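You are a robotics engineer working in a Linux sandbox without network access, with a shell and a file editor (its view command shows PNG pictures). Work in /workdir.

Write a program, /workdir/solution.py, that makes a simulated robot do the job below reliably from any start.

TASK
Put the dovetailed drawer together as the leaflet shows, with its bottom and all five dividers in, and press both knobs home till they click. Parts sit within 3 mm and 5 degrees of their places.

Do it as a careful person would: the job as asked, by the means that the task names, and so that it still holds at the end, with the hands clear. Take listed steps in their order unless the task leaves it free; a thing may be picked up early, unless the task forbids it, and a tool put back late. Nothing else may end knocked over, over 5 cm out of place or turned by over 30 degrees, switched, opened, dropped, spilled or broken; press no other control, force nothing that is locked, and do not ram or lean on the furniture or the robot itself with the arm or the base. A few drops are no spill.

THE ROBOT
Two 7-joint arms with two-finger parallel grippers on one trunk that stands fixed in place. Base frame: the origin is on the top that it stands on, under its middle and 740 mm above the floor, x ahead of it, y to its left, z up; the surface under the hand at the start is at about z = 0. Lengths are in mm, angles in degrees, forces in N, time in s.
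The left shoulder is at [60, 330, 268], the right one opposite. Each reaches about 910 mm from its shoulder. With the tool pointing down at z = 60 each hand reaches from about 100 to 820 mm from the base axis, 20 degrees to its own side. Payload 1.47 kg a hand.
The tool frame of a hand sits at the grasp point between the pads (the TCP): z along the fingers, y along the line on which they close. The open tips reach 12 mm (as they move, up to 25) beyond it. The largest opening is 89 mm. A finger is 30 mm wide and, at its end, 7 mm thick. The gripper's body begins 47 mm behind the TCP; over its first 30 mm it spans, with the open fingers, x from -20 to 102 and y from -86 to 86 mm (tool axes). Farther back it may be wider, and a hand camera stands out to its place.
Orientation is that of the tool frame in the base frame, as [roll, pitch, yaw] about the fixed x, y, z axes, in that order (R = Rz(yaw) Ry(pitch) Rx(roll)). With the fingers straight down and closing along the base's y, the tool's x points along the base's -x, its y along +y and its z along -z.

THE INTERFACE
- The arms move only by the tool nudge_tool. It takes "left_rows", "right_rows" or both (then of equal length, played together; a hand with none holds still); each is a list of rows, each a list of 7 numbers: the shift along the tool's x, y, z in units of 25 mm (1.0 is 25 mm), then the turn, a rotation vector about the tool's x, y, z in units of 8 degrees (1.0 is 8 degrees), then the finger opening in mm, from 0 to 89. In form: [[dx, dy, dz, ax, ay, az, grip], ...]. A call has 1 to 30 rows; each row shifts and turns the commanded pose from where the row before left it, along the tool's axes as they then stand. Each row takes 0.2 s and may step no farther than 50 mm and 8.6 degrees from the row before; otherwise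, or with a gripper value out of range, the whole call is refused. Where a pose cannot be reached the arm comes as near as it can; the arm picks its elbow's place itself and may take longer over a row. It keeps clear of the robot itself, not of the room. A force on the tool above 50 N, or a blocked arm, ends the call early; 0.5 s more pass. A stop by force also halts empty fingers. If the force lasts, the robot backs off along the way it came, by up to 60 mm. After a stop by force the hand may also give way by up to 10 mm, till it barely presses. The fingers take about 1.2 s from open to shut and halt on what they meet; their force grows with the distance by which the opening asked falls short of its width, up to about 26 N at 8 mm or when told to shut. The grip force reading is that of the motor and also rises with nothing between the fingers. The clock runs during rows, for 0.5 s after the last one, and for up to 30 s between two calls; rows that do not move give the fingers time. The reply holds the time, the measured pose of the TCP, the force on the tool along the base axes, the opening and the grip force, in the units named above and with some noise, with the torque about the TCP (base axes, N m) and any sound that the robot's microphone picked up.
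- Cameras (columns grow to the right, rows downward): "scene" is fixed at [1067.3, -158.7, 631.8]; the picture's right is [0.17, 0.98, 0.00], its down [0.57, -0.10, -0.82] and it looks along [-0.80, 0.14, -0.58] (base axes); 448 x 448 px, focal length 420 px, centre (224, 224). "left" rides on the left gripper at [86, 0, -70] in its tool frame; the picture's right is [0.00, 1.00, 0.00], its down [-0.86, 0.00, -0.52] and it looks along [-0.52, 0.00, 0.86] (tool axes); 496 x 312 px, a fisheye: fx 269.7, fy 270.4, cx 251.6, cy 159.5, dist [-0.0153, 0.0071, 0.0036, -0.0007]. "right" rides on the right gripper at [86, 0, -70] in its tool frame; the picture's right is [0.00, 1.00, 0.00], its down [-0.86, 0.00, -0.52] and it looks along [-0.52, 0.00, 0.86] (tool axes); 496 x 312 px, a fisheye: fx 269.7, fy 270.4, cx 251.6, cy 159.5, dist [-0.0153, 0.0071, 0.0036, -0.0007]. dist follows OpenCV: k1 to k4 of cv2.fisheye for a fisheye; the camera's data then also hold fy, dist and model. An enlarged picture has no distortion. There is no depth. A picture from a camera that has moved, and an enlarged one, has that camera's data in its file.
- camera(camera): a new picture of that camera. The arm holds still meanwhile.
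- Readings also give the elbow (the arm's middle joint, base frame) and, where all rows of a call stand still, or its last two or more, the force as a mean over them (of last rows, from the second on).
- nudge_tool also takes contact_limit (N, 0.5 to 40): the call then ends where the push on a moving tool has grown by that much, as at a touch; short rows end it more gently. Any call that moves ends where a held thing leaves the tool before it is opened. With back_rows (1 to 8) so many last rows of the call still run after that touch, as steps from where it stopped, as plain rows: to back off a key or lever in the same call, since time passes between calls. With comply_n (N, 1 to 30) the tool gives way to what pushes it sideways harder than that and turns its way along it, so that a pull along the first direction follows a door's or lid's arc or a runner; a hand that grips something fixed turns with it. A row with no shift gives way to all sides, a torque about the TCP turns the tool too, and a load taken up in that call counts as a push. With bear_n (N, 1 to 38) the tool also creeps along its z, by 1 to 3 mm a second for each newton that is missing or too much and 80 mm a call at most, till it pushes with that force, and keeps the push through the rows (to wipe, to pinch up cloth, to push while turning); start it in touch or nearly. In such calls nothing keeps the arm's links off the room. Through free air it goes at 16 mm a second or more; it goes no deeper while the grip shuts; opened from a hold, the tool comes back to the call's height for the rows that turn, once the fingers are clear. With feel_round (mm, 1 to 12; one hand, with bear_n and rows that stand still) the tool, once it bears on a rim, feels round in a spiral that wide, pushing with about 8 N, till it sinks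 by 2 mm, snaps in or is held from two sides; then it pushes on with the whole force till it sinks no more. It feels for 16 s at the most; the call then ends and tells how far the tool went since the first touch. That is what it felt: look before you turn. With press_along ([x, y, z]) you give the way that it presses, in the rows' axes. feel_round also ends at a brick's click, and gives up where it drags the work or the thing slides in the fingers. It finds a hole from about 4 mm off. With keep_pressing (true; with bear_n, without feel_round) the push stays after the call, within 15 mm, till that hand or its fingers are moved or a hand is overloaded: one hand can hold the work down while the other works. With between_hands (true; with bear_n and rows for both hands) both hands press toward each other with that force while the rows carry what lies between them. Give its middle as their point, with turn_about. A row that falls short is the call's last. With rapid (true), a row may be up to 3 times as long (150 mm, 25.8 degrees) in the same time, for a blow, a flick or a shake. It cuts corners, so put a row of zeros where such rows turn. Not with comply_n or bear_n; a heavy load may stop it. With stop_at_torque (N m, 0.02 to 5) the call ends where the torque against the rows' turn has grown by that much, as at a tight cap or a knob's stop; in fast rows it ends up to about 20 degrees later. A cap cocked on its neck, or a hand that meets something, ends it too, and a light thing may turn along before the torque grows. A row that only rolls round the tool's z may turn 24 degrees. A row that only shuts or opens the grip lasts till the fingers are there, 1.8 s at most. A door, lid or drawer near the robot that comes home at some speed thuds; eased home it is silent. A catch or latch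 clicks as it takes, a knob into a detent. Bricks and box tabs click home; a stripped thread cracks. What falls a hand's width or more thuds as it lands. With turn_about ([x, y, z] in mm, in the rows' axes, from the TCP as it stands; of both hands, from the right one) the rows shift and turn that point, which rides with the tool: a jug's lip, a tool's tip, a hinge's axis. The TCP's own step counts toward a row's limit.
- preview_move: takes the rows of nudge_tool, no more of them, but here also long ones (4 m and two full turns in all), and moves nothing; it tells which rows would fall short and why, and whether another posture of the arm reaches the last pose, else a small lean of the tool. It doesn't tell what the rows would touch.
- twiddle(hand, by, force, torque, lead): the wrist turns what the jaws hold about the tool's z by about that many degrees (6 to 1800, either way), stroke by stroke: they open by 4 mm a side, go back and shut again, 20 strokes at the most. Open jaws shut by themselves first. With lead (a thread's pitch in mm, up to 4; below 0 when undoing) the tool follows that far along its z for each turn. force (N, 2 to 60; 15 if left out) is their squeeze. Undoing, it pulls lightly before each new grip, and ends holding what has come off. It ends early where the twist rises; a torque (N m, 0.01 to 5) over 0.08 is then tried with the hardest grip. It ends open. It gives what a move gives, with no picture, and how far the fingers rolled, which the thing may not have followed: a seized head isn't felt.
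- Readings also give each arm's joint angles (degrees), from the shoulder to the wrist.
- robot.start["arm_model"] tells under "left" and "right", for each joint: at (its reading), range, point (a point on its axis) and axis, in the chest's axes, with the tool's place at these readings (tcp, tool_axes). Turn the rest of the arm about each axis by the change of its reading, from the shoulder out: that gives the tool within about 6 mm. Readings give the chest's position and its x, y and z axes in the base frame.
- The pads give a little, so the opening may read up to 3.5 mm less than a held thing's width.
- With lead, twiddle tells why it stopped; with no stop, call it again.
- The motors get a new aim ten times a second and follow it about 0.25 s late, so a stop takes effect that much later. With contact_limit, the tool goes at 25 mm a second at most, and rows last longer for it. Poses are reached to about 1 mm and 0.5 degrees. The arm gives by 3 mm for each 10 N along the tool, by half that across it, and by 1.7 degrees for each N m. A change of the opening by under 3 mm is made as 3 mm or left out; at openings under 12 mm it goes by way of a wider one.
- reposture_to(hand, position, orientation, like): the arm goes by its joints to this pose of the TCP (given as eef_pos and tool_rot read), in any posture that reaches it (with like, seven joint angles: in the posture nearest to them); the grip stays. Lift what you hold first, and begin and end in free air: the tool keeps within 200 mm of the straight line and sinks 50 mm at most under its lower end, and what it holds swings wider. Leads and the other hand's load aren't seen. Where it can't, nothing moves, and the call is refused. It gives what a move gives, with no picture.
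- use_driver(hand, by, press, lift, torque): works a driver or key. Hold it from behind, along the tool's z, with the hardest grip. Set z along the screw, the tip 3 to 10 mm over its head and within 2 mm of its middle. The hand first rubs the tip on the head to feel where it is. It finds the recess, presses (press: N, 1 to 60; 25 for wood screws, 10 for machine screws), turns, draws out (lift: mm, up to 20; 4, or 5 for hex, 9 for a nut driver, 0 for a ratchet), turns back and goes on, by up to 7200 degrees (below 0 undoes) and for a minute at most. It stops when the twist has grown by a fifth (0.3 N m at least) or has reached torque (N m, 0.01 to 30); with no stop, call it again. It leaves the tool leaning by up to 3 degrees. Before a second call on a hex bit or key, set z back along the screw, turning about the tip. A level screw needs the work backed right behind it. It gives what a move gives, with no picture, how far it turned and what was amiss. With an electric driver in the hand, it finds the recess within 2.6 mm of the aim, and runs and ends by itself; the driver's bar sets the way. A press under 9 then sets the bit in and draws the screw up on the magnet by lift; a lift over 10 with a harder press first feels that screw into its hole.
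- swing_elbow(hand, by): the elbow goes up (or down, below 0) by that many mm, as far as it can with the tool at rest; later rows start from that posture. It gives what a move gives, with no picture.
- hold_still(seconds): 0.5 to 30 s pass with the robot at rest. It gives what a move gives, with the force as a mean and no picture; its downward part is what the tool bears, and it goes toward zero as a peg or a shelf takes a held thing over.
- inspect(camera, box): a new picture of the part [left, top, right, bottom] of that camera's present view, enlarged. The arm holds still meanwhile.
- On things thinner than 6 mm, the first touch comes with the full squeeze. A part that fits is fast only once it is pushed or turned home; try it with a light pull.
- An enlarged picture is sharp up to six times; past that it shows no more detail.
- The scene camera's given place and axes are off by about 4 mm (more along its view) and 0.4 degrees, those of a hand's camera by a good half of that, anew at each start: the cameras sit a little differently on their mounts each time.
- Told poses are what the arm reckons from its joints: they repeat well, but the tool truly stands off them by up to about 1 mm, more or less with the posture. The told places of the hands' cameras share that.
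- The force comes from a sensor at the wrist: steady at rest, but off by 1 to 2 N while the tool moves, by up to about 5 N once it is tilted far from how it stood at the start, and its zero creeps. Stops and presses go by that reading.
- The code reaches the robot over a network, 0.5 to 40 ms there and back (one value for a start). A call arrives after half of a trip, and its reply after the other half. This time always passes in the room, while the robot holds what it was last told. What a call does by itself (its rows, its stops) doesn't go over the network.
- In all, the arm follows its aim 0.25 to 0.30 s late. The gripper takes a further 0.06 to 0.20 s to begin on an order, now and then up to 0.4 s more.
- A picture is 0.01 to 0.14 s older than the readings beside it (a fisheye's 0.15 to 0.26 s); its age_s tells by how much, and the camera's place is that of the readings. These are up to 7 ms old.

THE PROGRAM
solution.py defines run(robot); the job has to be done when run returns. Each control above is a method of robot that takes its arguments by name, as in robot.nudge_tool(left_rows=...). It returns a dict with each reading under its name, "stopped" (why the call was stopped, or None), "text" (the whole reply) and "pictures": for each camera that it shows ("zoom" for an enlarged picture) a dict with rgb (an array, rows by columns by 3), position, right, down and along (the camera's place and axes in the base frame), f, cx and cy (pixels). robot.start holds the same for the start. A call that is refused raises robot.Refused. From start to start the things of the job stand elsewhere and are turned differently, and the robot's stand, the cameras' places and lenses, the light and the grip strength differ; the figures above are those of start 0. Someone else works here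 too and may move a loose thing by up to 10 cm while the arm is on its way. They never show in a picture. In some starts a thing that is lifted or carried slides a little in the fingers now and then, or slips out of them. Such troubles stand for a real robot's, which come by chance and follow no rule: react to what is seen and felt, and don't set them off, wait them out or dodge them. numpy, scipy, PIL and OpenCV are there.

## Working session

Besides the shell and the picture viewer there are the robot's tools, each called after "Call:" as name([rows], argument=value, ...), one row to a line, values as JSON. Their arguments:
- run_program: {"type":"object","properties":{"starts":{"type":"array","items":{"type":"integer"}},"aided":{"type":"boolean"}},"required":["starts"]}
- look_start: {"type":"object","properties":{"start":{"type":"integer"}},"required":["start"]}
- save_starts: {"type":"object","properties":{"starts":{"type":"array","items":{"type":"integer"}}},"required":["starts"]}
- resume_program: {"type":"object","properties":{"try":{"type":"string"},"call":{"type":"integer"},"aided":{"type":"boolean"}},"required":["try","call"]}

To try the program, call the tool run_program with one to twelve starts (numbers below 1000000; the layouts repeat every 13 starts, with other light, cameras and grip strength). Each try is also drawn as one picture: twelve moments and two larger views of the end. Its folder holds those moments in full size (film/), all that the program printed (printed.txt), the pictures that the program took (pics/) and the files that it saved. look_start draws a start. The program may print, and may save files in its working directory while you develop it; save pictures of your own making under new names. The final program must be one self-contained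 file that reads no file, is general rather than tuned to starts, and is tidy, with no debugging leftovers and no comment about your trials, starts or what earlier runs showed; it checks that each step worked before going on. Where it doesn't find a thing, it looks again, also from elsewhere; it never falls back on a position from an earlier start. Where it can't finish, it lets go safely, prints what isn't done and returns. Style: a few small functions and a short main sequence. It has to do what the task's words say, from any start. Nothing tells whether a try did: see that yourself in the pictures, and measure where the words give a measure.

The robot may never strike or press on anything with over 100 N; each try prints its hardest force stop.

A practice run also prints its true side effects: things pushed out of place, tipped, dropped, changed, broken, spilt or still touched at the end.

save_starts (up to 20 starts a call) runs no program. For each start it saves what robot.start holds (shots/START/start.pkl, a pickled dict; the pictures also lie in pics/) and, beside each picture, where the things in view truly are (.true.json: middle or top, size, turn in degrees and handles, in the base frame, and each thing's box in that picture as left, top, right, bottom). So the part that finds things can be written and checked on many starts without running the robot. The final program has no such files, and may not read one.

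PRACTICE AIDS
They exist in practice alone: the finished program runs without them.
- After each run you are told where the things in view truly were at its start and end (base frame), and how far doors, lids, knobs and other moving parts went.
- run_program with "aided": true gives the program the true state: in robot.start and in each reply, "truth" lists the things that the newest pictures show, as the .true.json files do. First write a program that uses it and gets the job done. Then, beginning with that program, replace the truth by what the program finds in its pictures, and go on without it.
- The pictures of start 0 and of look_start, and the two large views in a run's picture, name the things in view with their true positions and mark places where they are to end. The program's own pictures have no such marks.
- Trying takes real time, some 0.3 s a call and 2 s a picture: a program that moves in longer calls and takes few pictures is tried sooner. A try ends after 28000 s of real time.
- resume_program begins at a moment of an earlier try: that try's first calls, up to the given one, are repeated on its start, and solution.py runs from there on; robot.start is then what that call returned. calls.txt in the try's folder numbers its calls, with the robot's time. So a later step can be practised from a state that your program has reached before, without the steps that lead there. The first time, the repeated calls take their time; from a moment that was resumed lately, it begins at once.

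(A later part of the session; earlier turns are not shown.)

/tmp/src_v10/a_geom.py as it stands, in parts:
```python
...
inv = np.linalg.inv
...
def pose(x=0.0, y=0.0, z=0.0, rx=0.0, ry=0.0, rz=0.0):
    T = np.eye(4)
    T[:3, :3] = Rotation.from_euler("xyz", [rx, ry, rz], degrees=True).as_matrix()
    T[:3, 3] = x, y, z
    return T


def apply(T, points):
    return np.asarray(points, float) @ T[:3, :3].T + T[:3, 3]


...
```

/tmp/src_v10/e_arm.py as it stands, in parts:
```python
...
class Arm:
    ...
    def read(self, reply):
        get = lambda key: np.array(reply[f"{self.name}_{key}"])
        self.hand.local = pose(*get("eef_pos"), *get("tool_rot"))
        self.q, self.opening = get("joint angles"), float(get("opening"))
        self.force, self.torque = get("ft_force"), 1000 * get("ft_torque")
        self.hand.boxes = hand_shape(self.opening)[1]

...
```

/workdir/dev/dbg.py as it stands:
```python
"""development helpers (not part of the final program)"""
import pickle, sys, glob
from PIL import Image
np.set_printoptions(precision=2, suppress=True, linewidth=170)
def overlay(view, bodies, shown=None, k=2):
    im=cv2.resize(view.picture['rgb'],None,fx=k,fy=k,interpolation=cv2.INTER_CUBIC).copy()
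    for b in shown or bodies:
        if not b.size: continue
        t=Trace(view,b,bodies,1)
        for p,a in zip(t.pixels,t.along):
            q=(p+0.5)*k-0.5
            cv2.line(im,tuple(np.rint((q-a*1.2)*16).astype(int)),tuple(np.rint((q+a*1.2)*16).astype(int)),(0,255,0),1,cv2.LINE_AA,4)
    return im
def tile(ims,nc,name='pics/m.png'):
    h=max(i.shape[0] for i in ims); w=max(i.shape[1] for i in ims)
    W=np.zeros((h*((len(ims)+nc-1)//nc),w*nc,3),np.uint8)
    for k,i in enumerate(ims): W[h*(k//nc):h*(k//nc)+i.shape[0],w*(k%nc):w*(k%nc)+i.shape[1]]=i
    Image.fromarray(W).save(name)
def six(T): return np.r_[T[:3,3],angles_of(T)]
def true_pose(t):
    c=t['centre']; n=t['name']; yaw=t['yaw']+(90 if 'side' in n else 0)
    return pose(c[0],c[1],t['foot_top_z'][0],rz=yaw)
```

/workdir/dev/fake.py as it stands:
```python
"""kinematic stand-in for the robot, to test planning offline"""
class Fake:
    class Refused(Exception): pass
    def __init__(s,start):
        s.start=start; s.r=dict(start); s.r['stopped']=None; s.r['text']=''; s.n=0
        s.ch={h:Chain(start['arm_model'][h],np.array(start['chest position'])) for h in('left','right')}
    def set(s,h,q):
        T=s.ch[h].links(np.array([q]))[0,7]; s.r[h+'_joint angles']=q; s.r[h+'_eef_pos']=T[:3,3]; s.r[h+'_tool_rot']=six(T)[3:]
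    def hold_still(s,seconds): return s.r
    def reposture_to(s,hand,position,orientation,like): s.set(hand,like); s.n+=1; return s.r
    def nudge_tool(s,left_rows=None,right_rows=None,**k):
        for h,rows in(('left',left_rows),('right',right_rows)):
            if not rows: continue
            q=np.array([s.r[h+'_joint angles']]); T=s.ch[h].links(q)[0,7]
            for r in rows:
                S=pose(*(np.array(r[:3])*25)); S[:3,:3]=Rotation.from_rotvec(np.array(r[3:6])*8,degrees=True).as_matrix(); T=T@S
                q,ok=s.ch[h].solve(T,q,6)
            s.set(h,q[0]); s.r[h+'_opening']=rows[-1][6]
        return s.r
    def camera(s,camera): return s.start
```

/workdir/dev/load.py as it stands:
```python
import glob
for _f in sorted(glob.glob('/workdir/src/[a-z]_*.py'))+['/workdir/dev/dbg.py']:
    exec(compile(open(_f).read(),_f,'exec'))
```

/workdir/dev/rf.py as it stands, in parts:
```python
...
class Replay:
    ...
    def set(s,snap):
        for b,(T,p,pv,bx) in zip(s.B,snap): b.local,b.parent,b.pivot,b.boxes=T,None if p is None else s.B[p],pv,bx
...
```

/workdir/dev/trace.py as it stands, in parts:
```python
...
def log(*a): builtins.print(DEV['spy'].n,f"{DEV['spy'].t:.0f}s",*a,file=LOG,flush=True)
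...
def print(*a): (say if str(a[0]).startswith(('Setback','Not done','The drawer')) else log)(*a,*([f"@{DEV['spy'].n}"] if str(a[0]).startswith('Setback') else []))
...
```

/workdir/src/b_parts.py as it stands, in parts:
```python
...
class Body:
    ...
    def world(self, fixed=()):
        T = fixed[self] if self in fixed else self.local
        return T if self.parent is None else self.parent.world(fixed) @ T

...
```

```bash
cd /workdir; for r in runs/03[5-9]_* runs/040_* runs/041_*; do f=$r/log.txt; [ -f $f ] || continue; awk -v r=$(basename $r) '/>> /{step=$0} /FEEL|LEFT (left|right) side|LEFT back/{ if (step ~ /side|back/) print r, $0 }' $f; done | sed 's/  */ /g' | cut -c1-120 | awk '{print}' > /tmp/sides.txt; wc -l /tmp/sides.txt; grep -c "LEFT" /tmp/sides.txt; grep -B1 -A1 FEEL /tmp/sides.txt | head -150
```

```text
212 /tmp/sides.txt
184
035_start76 490 672s LEFT back [46.2 48.8] 0.9
035_start76 491 678s FEEL 47.5 43.7 [-0.7 -1.6 0.3]
035_start76 500 689s LEFT back [-0.5 2.3] 1.2
--
035_start78 531 721s LEFT back [47.7 49. ] 1.1
035_start78 532 726s FEEL 48.3 47.7 [0.6 0.1 2.4]
035_start78 533 731s FEEL 48.3 39.0 [ 0.1 1.6 -0.9]
035_start78 542 742s LEFT back [-0.5 -0.8] 2.8
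--
038_start86 307 425s LEFT right side [49.2 49.1] 0.3
038_start86 308 429s FEEL 49.1 41.6 [ 1. 0. -0.5]
038_start86 318 440s LEFT right side [-0.3 -0.2] 1.2
--
038_start87 282 371s LEFT right side [49.6 49. ] 1.3
038_start87 283 375s FEEL 49.3 24.7 [ 1.2 0.4 -1.5]
038_start87 292 382s LEFT right side [ 1.1 -0.2] 0.8
--
038_start89 219 316s LEFT left side [60.2 60.7] 0.5
038_start89 220 320s FEEL 60.5 40.9 [ 0.6 -0.6 -0.7]
038_start89 230 331s LEFT left side [-0.7 0.4] 1.1
--
039_start100 773 931s LEFT back [47.2 48.2] 1.3
039_start100 774 937s FEEL 47.7 47.0 [ 1.6 -0.7 2.8]
039_start100 775 942s FEEL 47.7 33.7 [ 0.4 -0.6 -1.1]
039_start100 785 952s LEFT back [-1.2 -0.9] 1.0
--
039_start99 818 1201s LEFT back [48.7 48.1] 1.7
039_start99 819 1206s FEEL 48.3 39.9 [-0.8 -0.7 -0.5]
039_start99 828 1217s LEFT back [-0.1 0.5] 0.6
--
040_start110 254 428s LEFT left side [50.5 49.3] 2.3
040_start110 255 432s FEEL 49.9 35.9 [ 1. 0.4 -0.5]
040_start110 265 442s LEFT left side [0.9 0.1] 1.9
--
040_start115 481 664s LEFT back [49.7 50. ] 1.4
040_start115 482 670s FEEL 49.9 43.2 [ 0.1 -1.5 -0.1]
040_start115 491 681s LEFT back [-0.2 -0.1] 1.1
--
040_start117 522 717s LEFT back [48.8 49.2] 1.9
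040_start117 523 723s FEEL 49.0 48.1 [-0.1 1.8 1.6]
040_start117 524 728s FEEL 49.0 47.3 [-0.1 1.3 3.3]
040_start117 525 734s FEEL 49.0 40.9 [-0.3 1.7 1. ]
040_start117 535 744s LEFT back [-1. -1.] 3.1
--
041_start121 252 423s LEFT left side [63.2 59.3] 1.4
041_start121 253 428s FEEL 61.2 60.0 [-0.2 0.3 2.9]
041_start121 254 433s FEEL 61.2 60.0 [0.7 0.4 1.4]
041_start121 255 438s FEEL 61.2 59.9 [0.5 0.2 1.2]
041_start121 257 446s FEEL 61.2 59.4 [ 0.9 -0.1 2.4]
041_start121 293 464s LEFT left side [63.3 60. ] 1.6
041_start121 294 469s FEEL 61.7 60.6 [0.1 1.2 3.2]
041_start121 295 474s FEEL 61.7 59.9 [1.8 0.8 2.8]
041_start121 296 480s FEEL 61.7 59.9 [0.7 1.1 2.9]
041_start121 298 487s FEEL 61.7 59.7 [0.6 0.9 3. ]
041_start121 308 497s LEFT left side [62.2 0.4] 24.6
041_start121 309 509s FEEL 28.4 27.9 [1.5 0.6 3. ]
041_start121 310 514s FEEL 28.4 28.0 [0.8 0.7 1.1]
041_start121 311 520s FEEL 28.4 27.9 [1.4 0.7 3. ]
041_start121 313 527s FEEL 28.4 27.9 [0.4 0.4 1.1]
041_start122 241 415s LEFT left side [0.2 0.9] 0.3
--
041_start127 305 492s LEFT right side [49.8 49. ] 0.5
041_start127 306 497s FEEL 49.4 32.5 [-1.1 0.2 -0.1]
041_start127 315 506s LEFT right side [ 0.2 -0.1] 0.2
--
041_start128 365 672s LEFT left side [50.6 49.9] 1.5
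041_start128 366 677s FEEL 50.2 32.2 [ 0.6 -0.4 -0.1]
041_start128 375 685s LEFT left side [1.3 0.4] 2.0
```

```bash
cd /workdir; cat dev/trace.py; cat dev/rf.py; cat build.py; ls runs/041_start121 | head -40; sed -n '/^239 /,/^253 /p' runs/041_start121/log.txt | cut -c1-220 | head -60
```

```text
# ---- development tracing
import glob, pickle, time, traceback, builtins
np.set_printoptions(precision=1, suppress=True, linewidth=200)
def six(T): return np.r_[T[:3,3],angles_of(T)]
class Spy:
    def __init__(s,robot,n=0): s.r=robot; s.n=n; s.start=robot.start; s.Refused=robot.Refused; s.seen=[]; s.last=s.start; s.t=0
    def __getattr__(s,tool):
        def f(**a):
            s.n+=1
            try: r=getattr(s.r,tool)(**a)
            except s.Refused as e: s.n-=1; log('REFUSED',tool,e,np.array(a.get('like',0)),np.array(s.last[a.get('hand','left')+'_joint angles']),a.get('hand'),np.array(s.last[('right' if a.get('hand')=='left' else 'left')+'_joint angles'])); raise
            s.t=r.get('time',s.t); s.last=r if 'time' in r else s.last
            for k,p in (r.get('pictures') or {}).items(): p['file']=f'{s.n:03d}_{k}'
            if r.get('truth') and tool=='camera': s.seen=r['truth']
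            if tool in('nudge_tool','reposture_to'):
                h=a.get('hand') or ('left' if 'left_rows' in a else 'right')
                extra={k:v for k,v in r.items() if 'sound' in k or 'heard' in k}
                rows=a.get(h+'_rows',[])
                log(f"   {tool[:5]} {h[0]} n{len(rows)} lim{a.get('contact_limit')} pos {np.array(r[h+'_eef_pos'])} rot {np.array(r[h+'_tool_rot'])} F {np.array(r[h+'_ft_force'])} M {r[h+'_ft_torque']} o {r[h+'_opening']} q {np.array(r[h+'_joint angles']).round().astype(int)}",r['stopped'] or '',extra or '',[l for l in r['text'].split('\n') if not l.startswith(('time','left_','right_','stops so far','chest','left joints','right joints'))] or '')
            return r
        return f
LOG=open('log.txt','w'); FITS=[]; DEV={}
def log(*a): builtins.print(DEV['spy'].n,f"{DEV['spy'].t:.0f}s",*a,file=LOG,flush=True)
def say(*a): log(*a); builtins.print(*a)
def print(*a): (say if str(a[0]).startswith(('Setback','Not done','The drawer')) else log)(*a,*([f"@{DEV['spy'].n}"] if str(a[0]).startswith('Setback') else []))
def everything(): return DEV['kit'].parts+[DEV['kit'].drawer]+[x for a in DEV['cell'].arms for x in(a.hand,a.camera,a.witness)]
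def snapshot():
    B=everything(); return [(b.local,None if b.parent is None else B.index(b.parent),b.pivot,b.boxes) for b in B]
TRUE={'front':'oak drawer front','left side':'left drawer side','right side':'right drawer side','back':'drawer back','bottom':'plywood drawer bottom','knob':'walnut knob'}
def versus(b):
    ts=[t for t in getattr(DEV['spy'],'seen',[]) if t['name']==TRUE.get(b.name,b.name)]
    if not ts: return ''
    W=b.world(); c=apply(W,(11,0,0) if b.name=='knob' else b.middle); t=min(ts,key=lambda t:norm(c-t['centre']))
    return f"err {W[:3,:3].T@(c-t['centre'])} yaw {(yaw_of(W)-t['yaw']+45)%90-45:.1f} tilt {t['tilt']}"
_fit=fit
def fit(views,bodies,free,search=0,shown=None):
    if not DEV.get('on'): return _fit(views,bodies,free,search,shown)
    B=everything(); before=snapshot(); old={b:b.local for b in free}; r=_fit(views,bodies,free,search,shown)
    FITS.append(dict(views=[({k:v for k,v in w.picture.items() if k!='rgb'},B.index(w.camera),{B.index(h):T for h,T in w.hands.items()}) for w in views],before=before,after=snapshot(),free={B.index(b):u for b,u in free.items()},search=search,n=DEV['spy'].n))
    if len(free)==1 and tuple(list(free.values())[0])==(3,1,3,0.3,3,0.3): FITS.pop(); return r
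    log(f'FIT#{len(FITS)-1}',len(views),'views;',*[f'{b.name}: moved {six(b.pivot@inv(old[b])@b.local@inv(b.pivot))};' for b in free])
    for b,v in r.items(): log(f'       {b.name} {share(v):.2f}',versus(b))
    return r
def traced(name):
    f=globals()[name]
    def g(*a,**k):
        tag=[x.name for x in a if isinstance(x,(Body,Arm))]
        if name in STEPS:
            DEV['on']=True; c=DEV['cell']
            pickle.dump(dict(n=DEV['spy'].n,bodies=snapshot(),arms=[(x.aim,x.grip,x.mount,x.home,x.camera.table_tones) for x in c.arms],q=[x.q for x in c.arms],pressed=[k.pressed for k in DEV['kit'].knobs]),open(f"state_{DEV['spy'].n}.pkl",'wb'))
            if not DEV.get('g'): DEV['g']=1; pickle.dump({k:v.astype(np.float32) if v.dtype==float else v for k,v in c.ground.__dict__.items()},open(f"ground_{DEV['spy'].n}.pkl",'wb'))
        if name=='take_stock': DEV['on']=False; DEV['g']=0
        log('>>',name,*tag); r=f(*a,**k); log('<<',name,*tag,r if isinstance(r,(bool,np.bool_)) else ''); return r
    globals()[name]=g
STEPS=[n for n in('stand_front','drop_in','slide_in_bottom','set_knob','press_again') if n in globals()]
for _n in STEPS+[n for n in('take_stock','choose_site','pick','put_down','hand_over','meeting','relay','set_aside','stand_clear','finish') if n in globals()]: traced(_n)
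_plan,_route=Arm.plan,Arm.route
def route(s,goal,attempt=0):
    t=time.process_time(); r=_route(s,goal,attempt)
    if r is None or len(r)>2: log('ROUTE',s.name,attempt,None if r is None else len(r),s.q.round(),goal.round(),f'{time.process_time()-t:.1f}s',*([s.clashes(np.linspace(s.q,goal,9),s.opening,s.held,margin=30).round().astype(int).tolist()] if r is None else []))
    return r
Arm.route=route
_go=Cell.go
def go(s,arm,poses,opening,**k):
    try: return _go(s,arm,poses,opening,**k)
    except Trouble:
        B=[b for b in s.bodies if b is not k.get('without')]
        for oq in (ASIDE,None):
            cost,path=arm.plan(poses,opening,bodies=B,other_q=oq); log('GOFAIL',oq,cost,*([] if path is None else [arm.clashes(path,opening,bodies=B,other_q=oq).max(1),path[-1],six(poses[0])]))
        raise
Cell.go=go
_prep=prepare
def prepare(c,k,s):
    if len(s)>DEV.get('max',6): raise SystemError('too many setbacks')
    return _prep(c,k,s)
_Cell,_Kit,_run=Cell,Kit,run
def Cell(r): DEV['cell']=_Cell(r); return DEV['cell']
def Kit(): DEV['kit']=_Kit(); return DEV['kit']
def resumed(robot):
    cell,kit=Cell(robot),Kit(); cell.parts=kit.parts; D=f'/workdir/runs/{RESUME[0]}'
    S=pickle.load(open(f'{D}/state_{RESUME[1]}.pkl','rb')); B=everything()
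    for b,(T,p,pv,bx) in zip(B,S['bodies']): b.local,b.parent,b.pivot=T,None if p is None else B[p],pv
    for a,s in zip(cell.arms,S['arms']): a.aim,a.grip,a.mount,a.home,a.camera.table_tones=s
    cell.ground.__dict__.update({k:v.astype(float) if v.dtype==np.float32 else v for k,v in pickle.load(open(max([f for f in glob.glob(D+'/ground_*.pkl') if int(f.split('_')[-1][:-4])<=RESUME[1]] or [D+'/ground.pkl'],key=lambda f:(len(f),f)),'rb')).items()})
    for k,p in zip(kit.knobs,S.get('pressed',(0,0))): k.pressed=p
    for b in B:
        if b.local[0,3]<-2900: b.local=LOST
    cell.call('hold_still',seconds=0.5); cell.choose_homes()
    _p=prepare; globals().update(Cell=lambda r:cell,Kit=lambda:kit,prepare=lambda c,k,s:s and _p(c,k,s)); _run(robot)
def run(robot):
    DEV['spy']=Spy(robot)
    if 'RESUME' in globals(): DEV['spy'].start=DEV['spy'].last=pickle.load(open(f'/workdir/runs/{RESUME[0]}/start.pkl','rb')); DEV['spy'].n=RESUME[1]
    pickle.dump(DEV['spy'].start,open('start.pkl','wb'))
    try: (resumed if 'RESUME' in globals() else _run)(DEV['spy'])
    except Exception as e: say('ENDED',DEV['spy'].n,repr(e)); log(traceback.format_exc())
    c=DEV['cell']; pickle.dump(FITS,open('fits.pkl','wb'))
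    pickle.dump([({k:v for k,v in w.picture.items() if k!='rgb'},w.camera.parent.name,{b.name:T for b,T in w.hands.items()},np.packbits(w.own)) for w in c.views],open('views.pkl','wb'))
    builtins.print('calls',DEV['spy'].n,'t',DEV['spy'].t)
"""replay of logged fits: Replay(run).at(i) -> views,bodies,free,search"""
import os; os.environ['OPENBLAS_NUM_THREADS']='1'
exec(open('/workdir/dev/load.py').read()); exec(open('/workdir/dev/fake.py').read())
class Replay:
    def __init__(s,d):
        s.d=glob.glob(f'/workdir/runs/{d}')[0]; s.cell=Cell(Fake(pickle.load(open(s.d+'/start.pkl','rb')))); s.kit=Kit(); s.cell.parts=s.kit.parts
        s.B=s.kit.parts+[s.kit.drawer]+[x for a in s.cell.arms for x in(a.hand,a.camera,a.witness)]; s.F=pickle.load(open(s.d+'/fits.pkl','rb'))
        calls=[l.split() for l in open(s.d+'/calls.txt')]; shots=[int(c[0]) for c in calls if c[3] in('camera','inspect')]
        fs=sorted((f for f in glob.glob(s.d+'/pics/*.png') if '/000_' not in f),key=lambda f:int(os.path.basename(f).split('_')[0]))
        if 'runs/018' in s.d:
            ref=[int(l.split()[0]) for l in open(s.d+'/log.txt') if 'REFUSED' in l]
            for r in ref: shots=[n+(n>=r) for n in shots]
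        shots=shots[-len(fs):]; s.files={f"{n:03d}_{os.path.basename(f)[:-4].split('_')[1]}":f for n,f in zip(shots,fs)}
    def set(s,snap):
        for b,(T,p,pv,bx) in zip(s.B,snap): b.local,b.parent,b.pivot,b.boxes=T,None if p is None else s.B[p],pv,bx
    def pic(s,p): return dict(p,rgb=np.array(Image.open(s.files[p['file']]).convert('RGB')))
    def at(s,i,when='after'):
        f=s.F[i]; s.set(f[when])
        return [View(s.pic(p),s.B[c],{s.B[h]:T for h,T in H.items()}) for p,c,H in f['views']],s.cell.bodies,{s.B[k]:u for k,u in f['free'].items()},f['search']
if __name__=='__main__':
    os.path.exists('pics/m.png') and os.remove('pics/m.png')
    R=Replay(sys.argv[1]); ims=[]
    for i in map(int,sys.argv[2:]):
        V,B,free,_=R.at(i); sh=[b for b in B if len(b.points) and any(b.rides(f) for f in free)]
        ims+=[overlay(v,B,sh,1) for v in V]
    tile(ims,min(3,len(ims)))
"""build.py [harness | run:call]: concatenates src/*.py (and dev harnesses) into solution.py"""
import glob,sys
s=''.join(open(f).read() for f in sorted(glob.glob('/workdir/src/[a-z]_*.py')))
for h in sys.argv[1:]: s+='\n'+(f'RESUME={h.split(":")[0]!r},{h.split(":")[1]}' if ':' in h else open(f'/workdir/dev/{h}.py').read())
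open('/workdir/solution.py','w').write(s.rstrip()+'\n')
calls.txt
film
film.png
fits.pkl
ground_135.pkl
log.txt
pics
printed.txt
solution.py
start.pkl
state_135.pkl
state_198.pkl
state_352.pkl
state_354.pkl
views.pkl
239 415s FIT#22 6 views; drawer: moved [-0.2 -0.3 -0.4 -0.  -0.  -0. ]; witness: moved [ 0.1  0.5  0.1  0.1 -0.   0.1]; left side: moved [ 0.  -0.1 -0.   0.2  0.   0. ];
239 415s        front 0.80 err [-0.5  0.4 -0.2] yaw 0.1 tilt 90
239 415s        left side 0.80 err [0.  1.3 0.4] yaw -0.1 tilt 0
240 417s    nudge l n1 limNone pos [223.5   3.2 131.5] rot [179.5   0.4 -90.1] F [-0.3  0.1 -0.6] M [-0.02, -0.05, -0.02] o 14.1 q [ 58 -11   5 146   2  46 -28]   
241 417s    nudge l n1 limNone pos [222.7   2.3 131.4] rot [179.5   0.4 -90.1] F [-0.4  0.  -0.3] M [0.0, -0.07, -0.01] o 14.1 q [ 58 -11   5 146   2  46 -28]   
242 418s    nudge l n1 limNone pos [222.8   2.3 131.5] rot [179.5   0.4 -90.1] F [-0.2 -0.2 -0.3] M [0.04, -0.04, -0.02] o 14.1 q [ 58 -11   5 146   2  46 -28]   
243 419s    nudge l n1 limNone pos [223.8   3.2 131.2] rot [179.5   0.4 -90.1] F [-0.2 -0.3 -0.1] M [0.04, -0.04, -0.01] o 14.1 q [ 58 -11   5 146   2  46 -28]   
244 421s    nudge l n30 lim5 pos [223.6   3.2 126.4] rot [179.5  -0.1 -90.2] F [ 0.  -0.1 -0.3] M [0.01, 0.0, -0.01] o 14.1 q [ 58 -11   5 147   2  44 -29] stopped in row 7 (left hand): the force on the tool changed by a
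252 423s FIT#23 6 views; drawer: moved [ 0.2 -0.1  0.2 -0.   0.   0. ]; witness: moved [-0.2  0.7  0.2  0.1  0.  -0.1]; left side: moved [-0.3  0.1 -0.1 -0.1  1.3 -0.2];
252 423s        front 0.84 err [-0.2  0.3  0. ] yaw 0.1 tilt 90
252 423s        left side 0.81 err [0.6 1.4 0.4] yaw -0.1 tilt 2
252 423s FIT#24 6 views; drawer: moved [ 0.2 -0.1  0.2 -0.   0.   0. ]; witness: moved [-0.1  0.7  0.2  0.1  0.  -0.1]; left side: moved [-0.3  0.1 -0.1 -0.1  1.3 -0.2];
252 423s        front 0.85 err [-0.2  0.3  0. ] yaw 0.1 tilt 90
252 423s        left side 0.81 err [0.6 1.4 0.4] yaw -0.1 tilt 2
252 423s LEFT left side [63.2 59.3] 1.4
253 428s    nudge l n16 limNone pos [224.1   3.1 125.5] rot [179.5  -0.1 -90.1] F [-0.2  0.3  2.9] M [-0.2, 0.01, -0.03] o 14.1 q [ 58 -11   5 147   2  44 -28]   
```

```bash
cd /workdir; python3 dev/rf.py 041_start121 24 && ls -la pics/m.png
```

```text
-rw-r--r-- 1 agent agent 1536260 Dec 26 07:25 pics/m.png
```

View /workdir/pics/m.png

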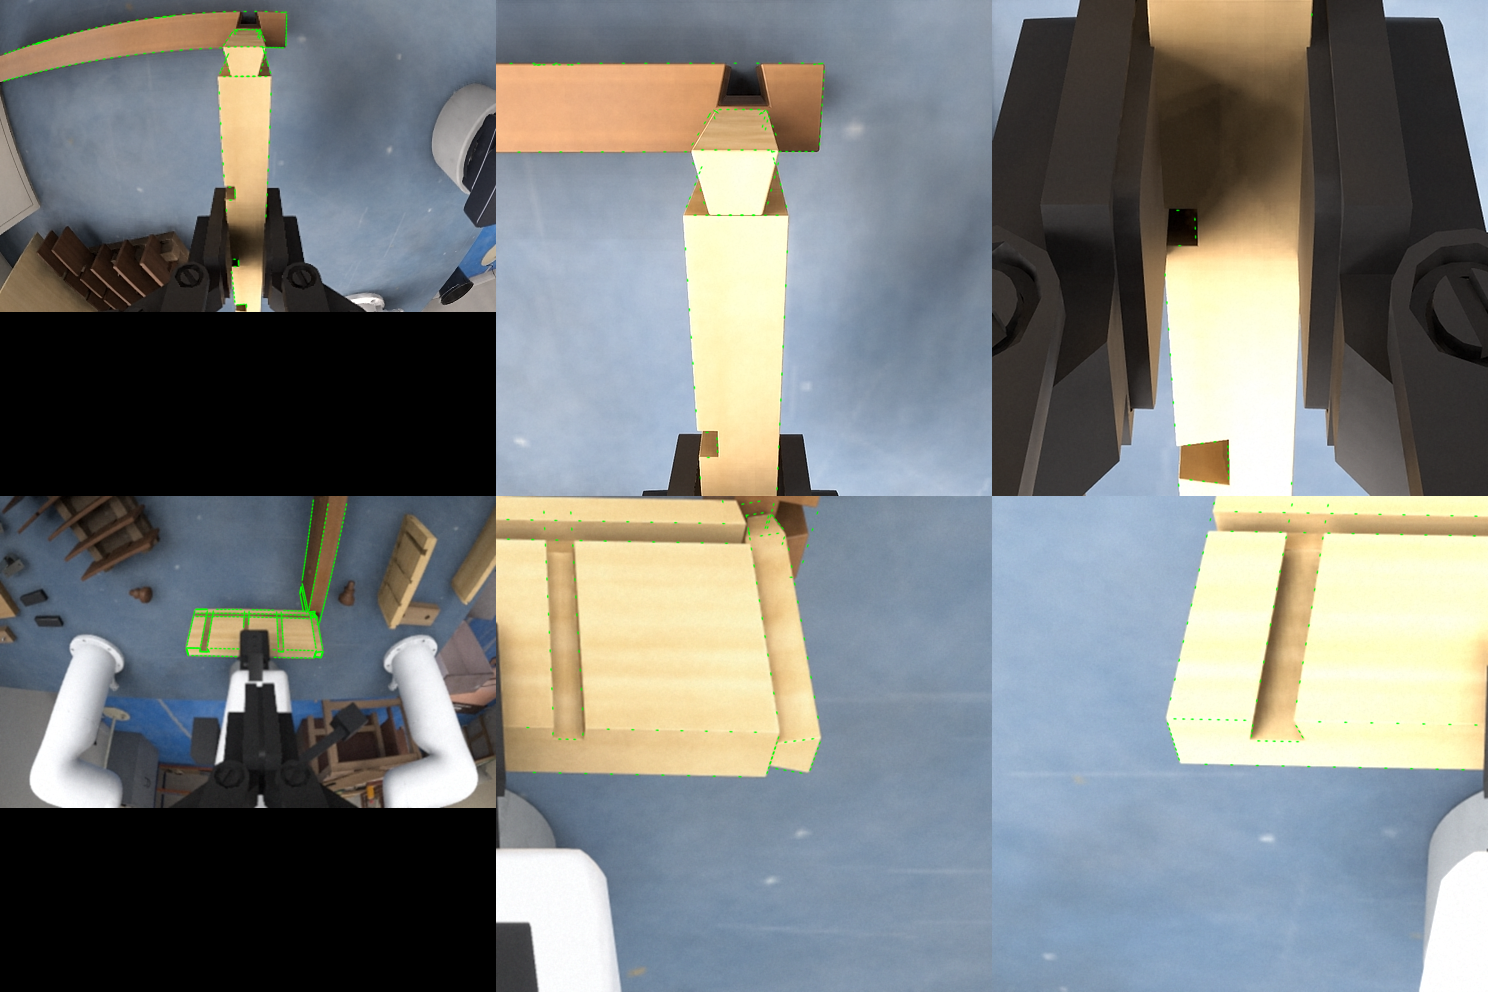

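```bash
cd /workdir; cat dev/load.py | head -30; cat > /tmp/tail.py <<'EOF'
import os,sys,re
os.environ['OPENBLAS_NUM_THREADS']='1'
src=open('/workdir/dev/rf.py').read().split("if __name__")[0]; exec(src)
np.set_printoptions(precision=1,suppress=True,linewidth=200)
for d in sorted(glob.glob('/workdir/runs/0[34]*_start*')):
    if int(os.path.basename(d)[:3])<int(sys.argv[1]) or not os.path.exists(d+'/fits.pkl'): continue
    R=Replay(os.path.basename(d)); L=open(d+'/log.txt').read().split('\n')
    lastfit=None; errs={}; prev=None; pos=None
    for i,l in enumerate(L):
        m=re.match(r'(\d+) \d+s FIT#(\d+)',l)
        if m: lastfit=int(m[2]); errs={}
        m=re.match(r'\d+ \d+s +(front|left side|right side) \S+ err \[(.*?)\] yaw (\S+)',l)
        if m: errs[m[1]]=(np.array(m[2].split(),float),float(m[3]))
        m=re.match(r'(\d+) \d+s +nudge (.) n\d+ lim(\S+) pos \[(.*?)\] rot \[(.*?)\]',l)
        if m:
            T=pose(*map(float,m[4].split()),*map(float,m[5].split()))
            if m[3]=='5' and m[0].split()[4]=='n30': prev=(lastfit,dict(errs),pos,m[2])
            pos=T
        m=re.match(r'(\d+) \d+s LEFT (left side|right side) \[(.*?)\]',l)
        if m and prev:
            f,e,T,h=prev; prev=None; R.set(R.F[f]['after']); k=R.kit; s=k.sides[m[2][0]=='r']; arm=R.cell.arms[h=='r']
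            if s.parent is not arm.hand: continue
            arm.hand.local=T
            p=apply(inv(k.drawer.world())@s.world(),(-68,0,0))-apply(s.seat,(-68,0,0))
            if p[2]<60: continue
            tr=''
            if 'front' in e and m[2] in e:
                es=e[m[2]][0]; ef=e['front'][0]; es=np.array([-es[1]-76*np.radians(e[m[2]][1])*-1*1,es[0],es[2]]); ef=ef+np.array([0,s.seat[0,3]*np.radians(e['front'][1]),0])
                tr=(p-es+ef)[:2]
            print(os.path.basename(d),m[1],m[2],'belief',p,'true',tr,'->',m[3])
EOF
python3 /tmp/tail.py 35 2>&1 | awk '{print}' > /tmp/tail.txt; grep 'true \[' /tmp/tail.txt | head -80; grep -v 'true \[' /tmp/tail.txt | awk -F'->' '{split($2,a," "); if (a[1]>20) print}'; wc -l /tmp/tail.txt
```

```text
import glob
for _f in sorted(glob.glob('/workdir/src/[a-z]_*.py'))+['/workdir/dev/dbg.py']:
    exec(compile(open(_f).read(),_f,'exec'))
038_start86 307 right side belief [ 0.3  0.4 65.5] true [0.4 0.2] -> 49.2 49.1
038_start87 282 right side belief [ 0.2 -0.3 66.5] true [ 0.4 -0.5] -> 49.6 49. 
038_start89 219 left side belief [ 0.1  0.1 65.1] true [2.1 0.2] -> 60.2 60.7
041_start121 252 left side belief [ 0.1  0.4 65.6] true [1.1 0.6] -> 63.2 59.3
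041_start121 293 left side belief [ 0.3 -0.5 66.4] true [ 0.8 -0.8] -> 63.3 60. 
041_start121 308 left side belief [-0.4 -1.5 61.5] true [-0.2 -1.6] -> 62.2  0.4
041_start127 305 right side belief [-0.2 -0.3 66.3] true [0.2 0.1] -> 49.8 49. 
041_start128 365 left side belief [ 0.2  0.5 65.6] true [-0.1 -0.7] -> 50.6 49.9
040_start110 254 left side belief [-0.4  0.3 66.5] true  -> 50.5 49.3
9 /tmp/tail.txt
```

```bash
cd /workdir; sed -i "s/if m\[3\]=='5' and m\[0\].split()\[4\]=='n30': prev=/if m[3]=='5' and m[0].split()[4]=='n30' and pos[2,3]>118: prev=/" /tmp/tail.py; python3 /tmp/tail.py 35 > /tmp/tail.txt 2>&1; grep 'true \[' /tmp/tail.txt | sed 's/.*start//; s/ side//; s/  */ /g' | sort -t'[' -k3 | cut -c1-90; wc -l /tmp/tail.txt
```

```text
70 310 right belief [ 0. -0.3 66.5] true [ 0. -0.2] -> 1.2 1.7
80 303 right belief [ 0.2 0.6 66.3] true [ 0. -0.7] -> 0.7 0.4
125 299 right belief [-0.3 -0.2 66. ] true [ 0. -1.1] -> 0.2 -0.1
106 331 right belief [-0.2 -0.4 66.2] true [ 0.1 -0.7] -> 0. 0.
84 299 right belief [-0.1 -0.2 65.4] true [ 0.1 -0.7] -> 0.3 0.5
122 317 right belief [ 0.2 -0.3 65.4] true [ 0.1 -0.8] -> -0.1 -0.4
73 307 right belief [-0.1 0.2 66.3] true [ 0.2 -0. ] -> 0.7 0.8
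119 796 right belief [ 0.4 0.1 66.1] true [ 0.2 -0.6] -> -0.4 -0.4
124 231 left belief [ 0.1 -0.1 66.5] true [ 0.2 -2. ] -> 0.6 -0.3
93 304 right belief [-0.4 0.1 65.9] true [ 0.3 -0.4] -> 0.3 0.2
96 312 right belief [-0.5 -0.2 66.5] true [ 0.3 -1.5] -> 0.7 1. 
87 282 right belief [ 0.2 -0.3 66.5] true [ 0.4 -0.5] -> 49.6 49. 
75 311 right belief [ 0.4 -0.6 65.9] true [ 0.4 -0.8] -> 0.4 1.3
130 246 left belief [ 0.1 0.3 66.4] true [ 0.6 -0.3] -> 0.6 0.5
128 449 right belief [ 0.2 0.2 65.7] true [ 0.6 -1.2] -> 1.1 0.5
71 257 left belief [ 0.4 0.6 66.3] true [ 0.8 -0.2] -> 0.4 0.5
121 293 left belief [ 0.3 -0.5 66.4] true [ 0.8 -0.8] -> 63.3 60. 
73 239 left belief [ 0.1 -0. 65.6] true [ 0.9 -0.1] -> -0.1 0.2
126 275 left belief [ 0. -0.2 66.3] true [ 1. -0.1] -> -0.5 -0.4
125 231 left belief [ 0.2 -0.3 66.3] true [ 1. -0.8] -> -0.4 -0.2
96 235 left belief [-0.1 -0.2 66.7] true [ 1. -0.8] -> 0.2 0.8
126 341 right belief [ 0.3 -0.2 66. ] true [ 1.1 -0.1] -> 0.1 0.8
104 316 right belief [ 0.4 -0.4 66.2] true [ 1.2 -0.8] -> 0.4 -0.1
124 307 right belief [-0.1 -0.3 65.8] true [ 1.3 -2. ] -> 1.1 1.1
79 258 left belief [ 0.1 -0.1 66.3] true [ 1.4 -0.2] -> -0.2 0.2
70 236 left belief [-0.2 -0.5 65. ] true [ 1.4 -0.3] -> -0.3 0.2
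97 339 right belief [ 0.6 -0.2 65.6] true [ 2. -0.9] -> 0.7 0.1
127 230 left belief [ 0.1 0.1 66.3] true [ 2.2 -0.3] -> -0.5 0.2
106 253 left belief [-0.2 0.2 65.5] true [-0. -0.5] -> -0.8 -0.6
93 230 left belief [-0. -0.4 65.5] true [-0. -0.9] -> 0.9 0.6
122 241 left belief [-0. -0.2 66.5] true [-0. -1.] -> 0.2 0.9
95 319 right belief [ 0.2 0.2 66.3] true [-0. 0.3] -> 0.5 0.5
85 297 right belief [ 0.1 -0.1 66.4] true [-0.1 -0. ] -> -0.2 -0. 
128 365 left belief [ 0.2 0.5 65.6] true [-0.1 -0.7] -> 50.6 49.9
82 248 left belief [ 0.3 0. 65.6] true [-0.1 0.2] -> 1.4 1.8
121 308 left belief [-0.4 -1.5 61.5] true [-0.2 -1.6] -> 62.2 0.4
86 238 left belief [-0.1 0.5 65.7] true [-0.2 0. ] -> 0.3 0.2
84 225 left belief [ 0.1 0.2 65.9] true [-0.2 1.3] -> 0.5 0.2
80 230 left belief [ 0.1 -0.3 65.9] true [-0.3 -0.7] -> 0.1 -0.1
123 488 right belief [-0.4 0.1 65.7] true [-0.3 -0.9] -> -0.1 -0.5
103 220 left belief [-0. -0.2 66.6] true [-0.4 -0. ] -> -0.2 -0.3
78 244 left belief [-0.2 -0.1 66. ] true [-0.4 -1. ] -> 0.4 -0. 
90 296 right belief [ 0.3 0.2 66.4] true [-0.4 0.5] -> -0.1 -0.2
97 263 left belief [ 0. 0.1 66.5] true [-0.5 -0.1] -> -0.5 -0. 
119 690 left belief [-0.3 -0.4 66.5] true [-0.5 0.3] -> 0.6 0.5
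74 210 left belief [ 0.3 0.3 65.7] true [-0.6 0.3] -> 0.4 0.8
71 342 right belief [-0.4 0.7 65.9] true [-0.6 1.6] -> 0.1 0.1
98 243 left belief [-0.1 -0.7 65.6] true [-0.7 -1.3] -> 0.8 0.8
101 239 left belief [ 0.1 -0.6 65.3] true [-0.7 -1.7] -> -0.2 0. 
92 468 right belief [-0.1 0.1 65.8] true [-0.7 0.3] -> 0.5 0.8
77 283 right belief [ 0.2 0.3 65.5] true [-0.7 1. ] -> -0.6 -0.4
120 298 right belief [ 0.2 -0. 65.4] true [-0.8 -0.2] -> -0.3 -0.5
72 452 left belief [ 0.2 -0.1 66.4] true [-0.8 -2. ] -> 0.8 0.8
78 315 right belief [-0.5 0.5 66.4] true [-0.8 0.1] -> -0.4 -0.1
105 355 right belief [ 0.1 0.2 66. ] true [-0.8 0.1] -> 0.1 0. 
77 215 left belief [-0.4 0.1 66.6] true [-0.8 0.1] -> 0.2 0.4
131 499 right belief [-0.2 -0. 66.3] true [-0.9 -1.1] -> 0.1 -0.3
90 222 left belief [-0.5 -0.4 66. ] true [-0.9 -1.1] -> 0.5 -0.1
102 211 left belief [-0.6 -0.1 66.2] true [-0.9 -1.7] -> 0.8 1.9
131 425 left belief [ 0.6 0. 66.4] true [-0.9 0.1] -> -0.1 1.1
99 493 right belief [ 0.6 0. 66.3] true [-0.9 0.3] -> -0.2 -0.4
104 246 left belief [-0.5 0.3 65.9] true [-0.9 0.5] -> 0.2 -0. 
120 224 left belief [-0.4 0.2 66.5] true [-1. -0.8] -> 0.9 1.3
95 245 left belief [ 0.2 -0.2 65.9] true [-1. -0.9] -> 1. 0.8
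99 419 left belief [ 0.2 0.1 66.3] true [-1. -1.1] -> 0.7 0.1
76 207 left belief [ 0.1 0.3 65.6] true [-1. 0.1] -> 1.4 1.1
76 280 right belief [-0.2 -0.1 66.5] true [-1. 0.2] -> -0.7 -0.7
91 239 left belief [ 0.1 0.3 66. ] true [-1. 1.5] -> 0.7 1.1
105 285 left belief [ 0.1 -0.3 65.6] true [-1.1 -0. ] -> 0.8 0.5
98 317 right belief [ 0. 0.4 66.2] true [-1.1 0.1] -> 0.1 0.2
83 456 left belief [-0.1 0.6 66.5] true [-1.2 0. ] -> 0.5 0.3
103 298 right belief [-0.4 -0.6 66.1] true [-1.4 -0.6] -> -0.5 -0.3
87 214 left belief [-0.8 0.1 66.5] true [-1.4 -0.8] -> 0.9 0.5
101 312 right belief [-0.2 -0. 66.2] true [-1.6 -0.6] -> -0.3 -0. 
72 529 right belief [-0.8 -0. 66.5] true [-1.7 -1.1] -> 0.7 1. 
130 317 right belief [ 0.2 0.2 65.4] true [-1.8 0.6] -> -0.7 -0.8
79 327 right belief [-0.4 0.4 65.7] true [-1.8 1.2] -> 0.1 -0. 
92 240 left belief [-0.2 -0.2 66.2] true [-2. -1.1] -> 0.8 1.7
102 281 right belief [-0.5 -0. 66.6] true [-2.5 -0.8] -> -0.4 -0.8
74 280 right belief [-0.7 0.4 66.1] true [-2.6 -0.1] -> -0.6 -0.7
88 230 left belief [ 0.2 0.4 66. ] true [0.1 0.1] -> 0.4 0.2
82 456 right belief [ 0.3 -0.2 66.7] true [0.1 0.7] -> -0.6 0.3
127 305 right belief [-0.2 -0.3 66.3] true [0.2 0.1] -> 49.8 49. 
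86 307 right belief [ 0.3 0.4 65.5] true [0.4 0.2] -> 49.2 49.1
100 210 left belief [-0.2 -0.1 65.2] true [0.5 0.1] -> -0.1 0.2
81 253 left belief [-0.4 0.1 66.3] true [0.5 0.5] -> -0.8 0.3
100 278 right belief [ 0.2 0. 65.9] true [0.5 0.9] -> 0.6 0.5
85 222 left belief [ 0. -0. 66.] true [0.6 1.1] -> -0.3 0.2
123 420 left belief [-0.1 -0. 65.6] true [0.6 1.2] -> -0.5 -0.4
83 530 right belief [ 0.3 -0.2 65.5] true [0.8 0.2] -> 0.3 0.4
75 233 left belief [-0.3 -0.1 65.9] true [0.8 1.3] -> 0.4 1.3
88 297 right belief [-0. 0. 66.] true [0.9 0. ] -> 0.6 1.5
89 299 right belief [-0.5 0.1 66.4] true [0.9 1.8] -> 1.8 1.7
81 325 right belief [ 0.5 0.3 65.6] true [1.1 0. ] -> 0.2 1. 
121 252 left belief [ 0.1 0.4 65.6] true [1.1 0.6] -> 63.2 59.3
89 219 left belief [ 0.1 0.1 65.1] true [2.1 0.2] -> 60.2 60.7
124 /tmp/tail.txt
```

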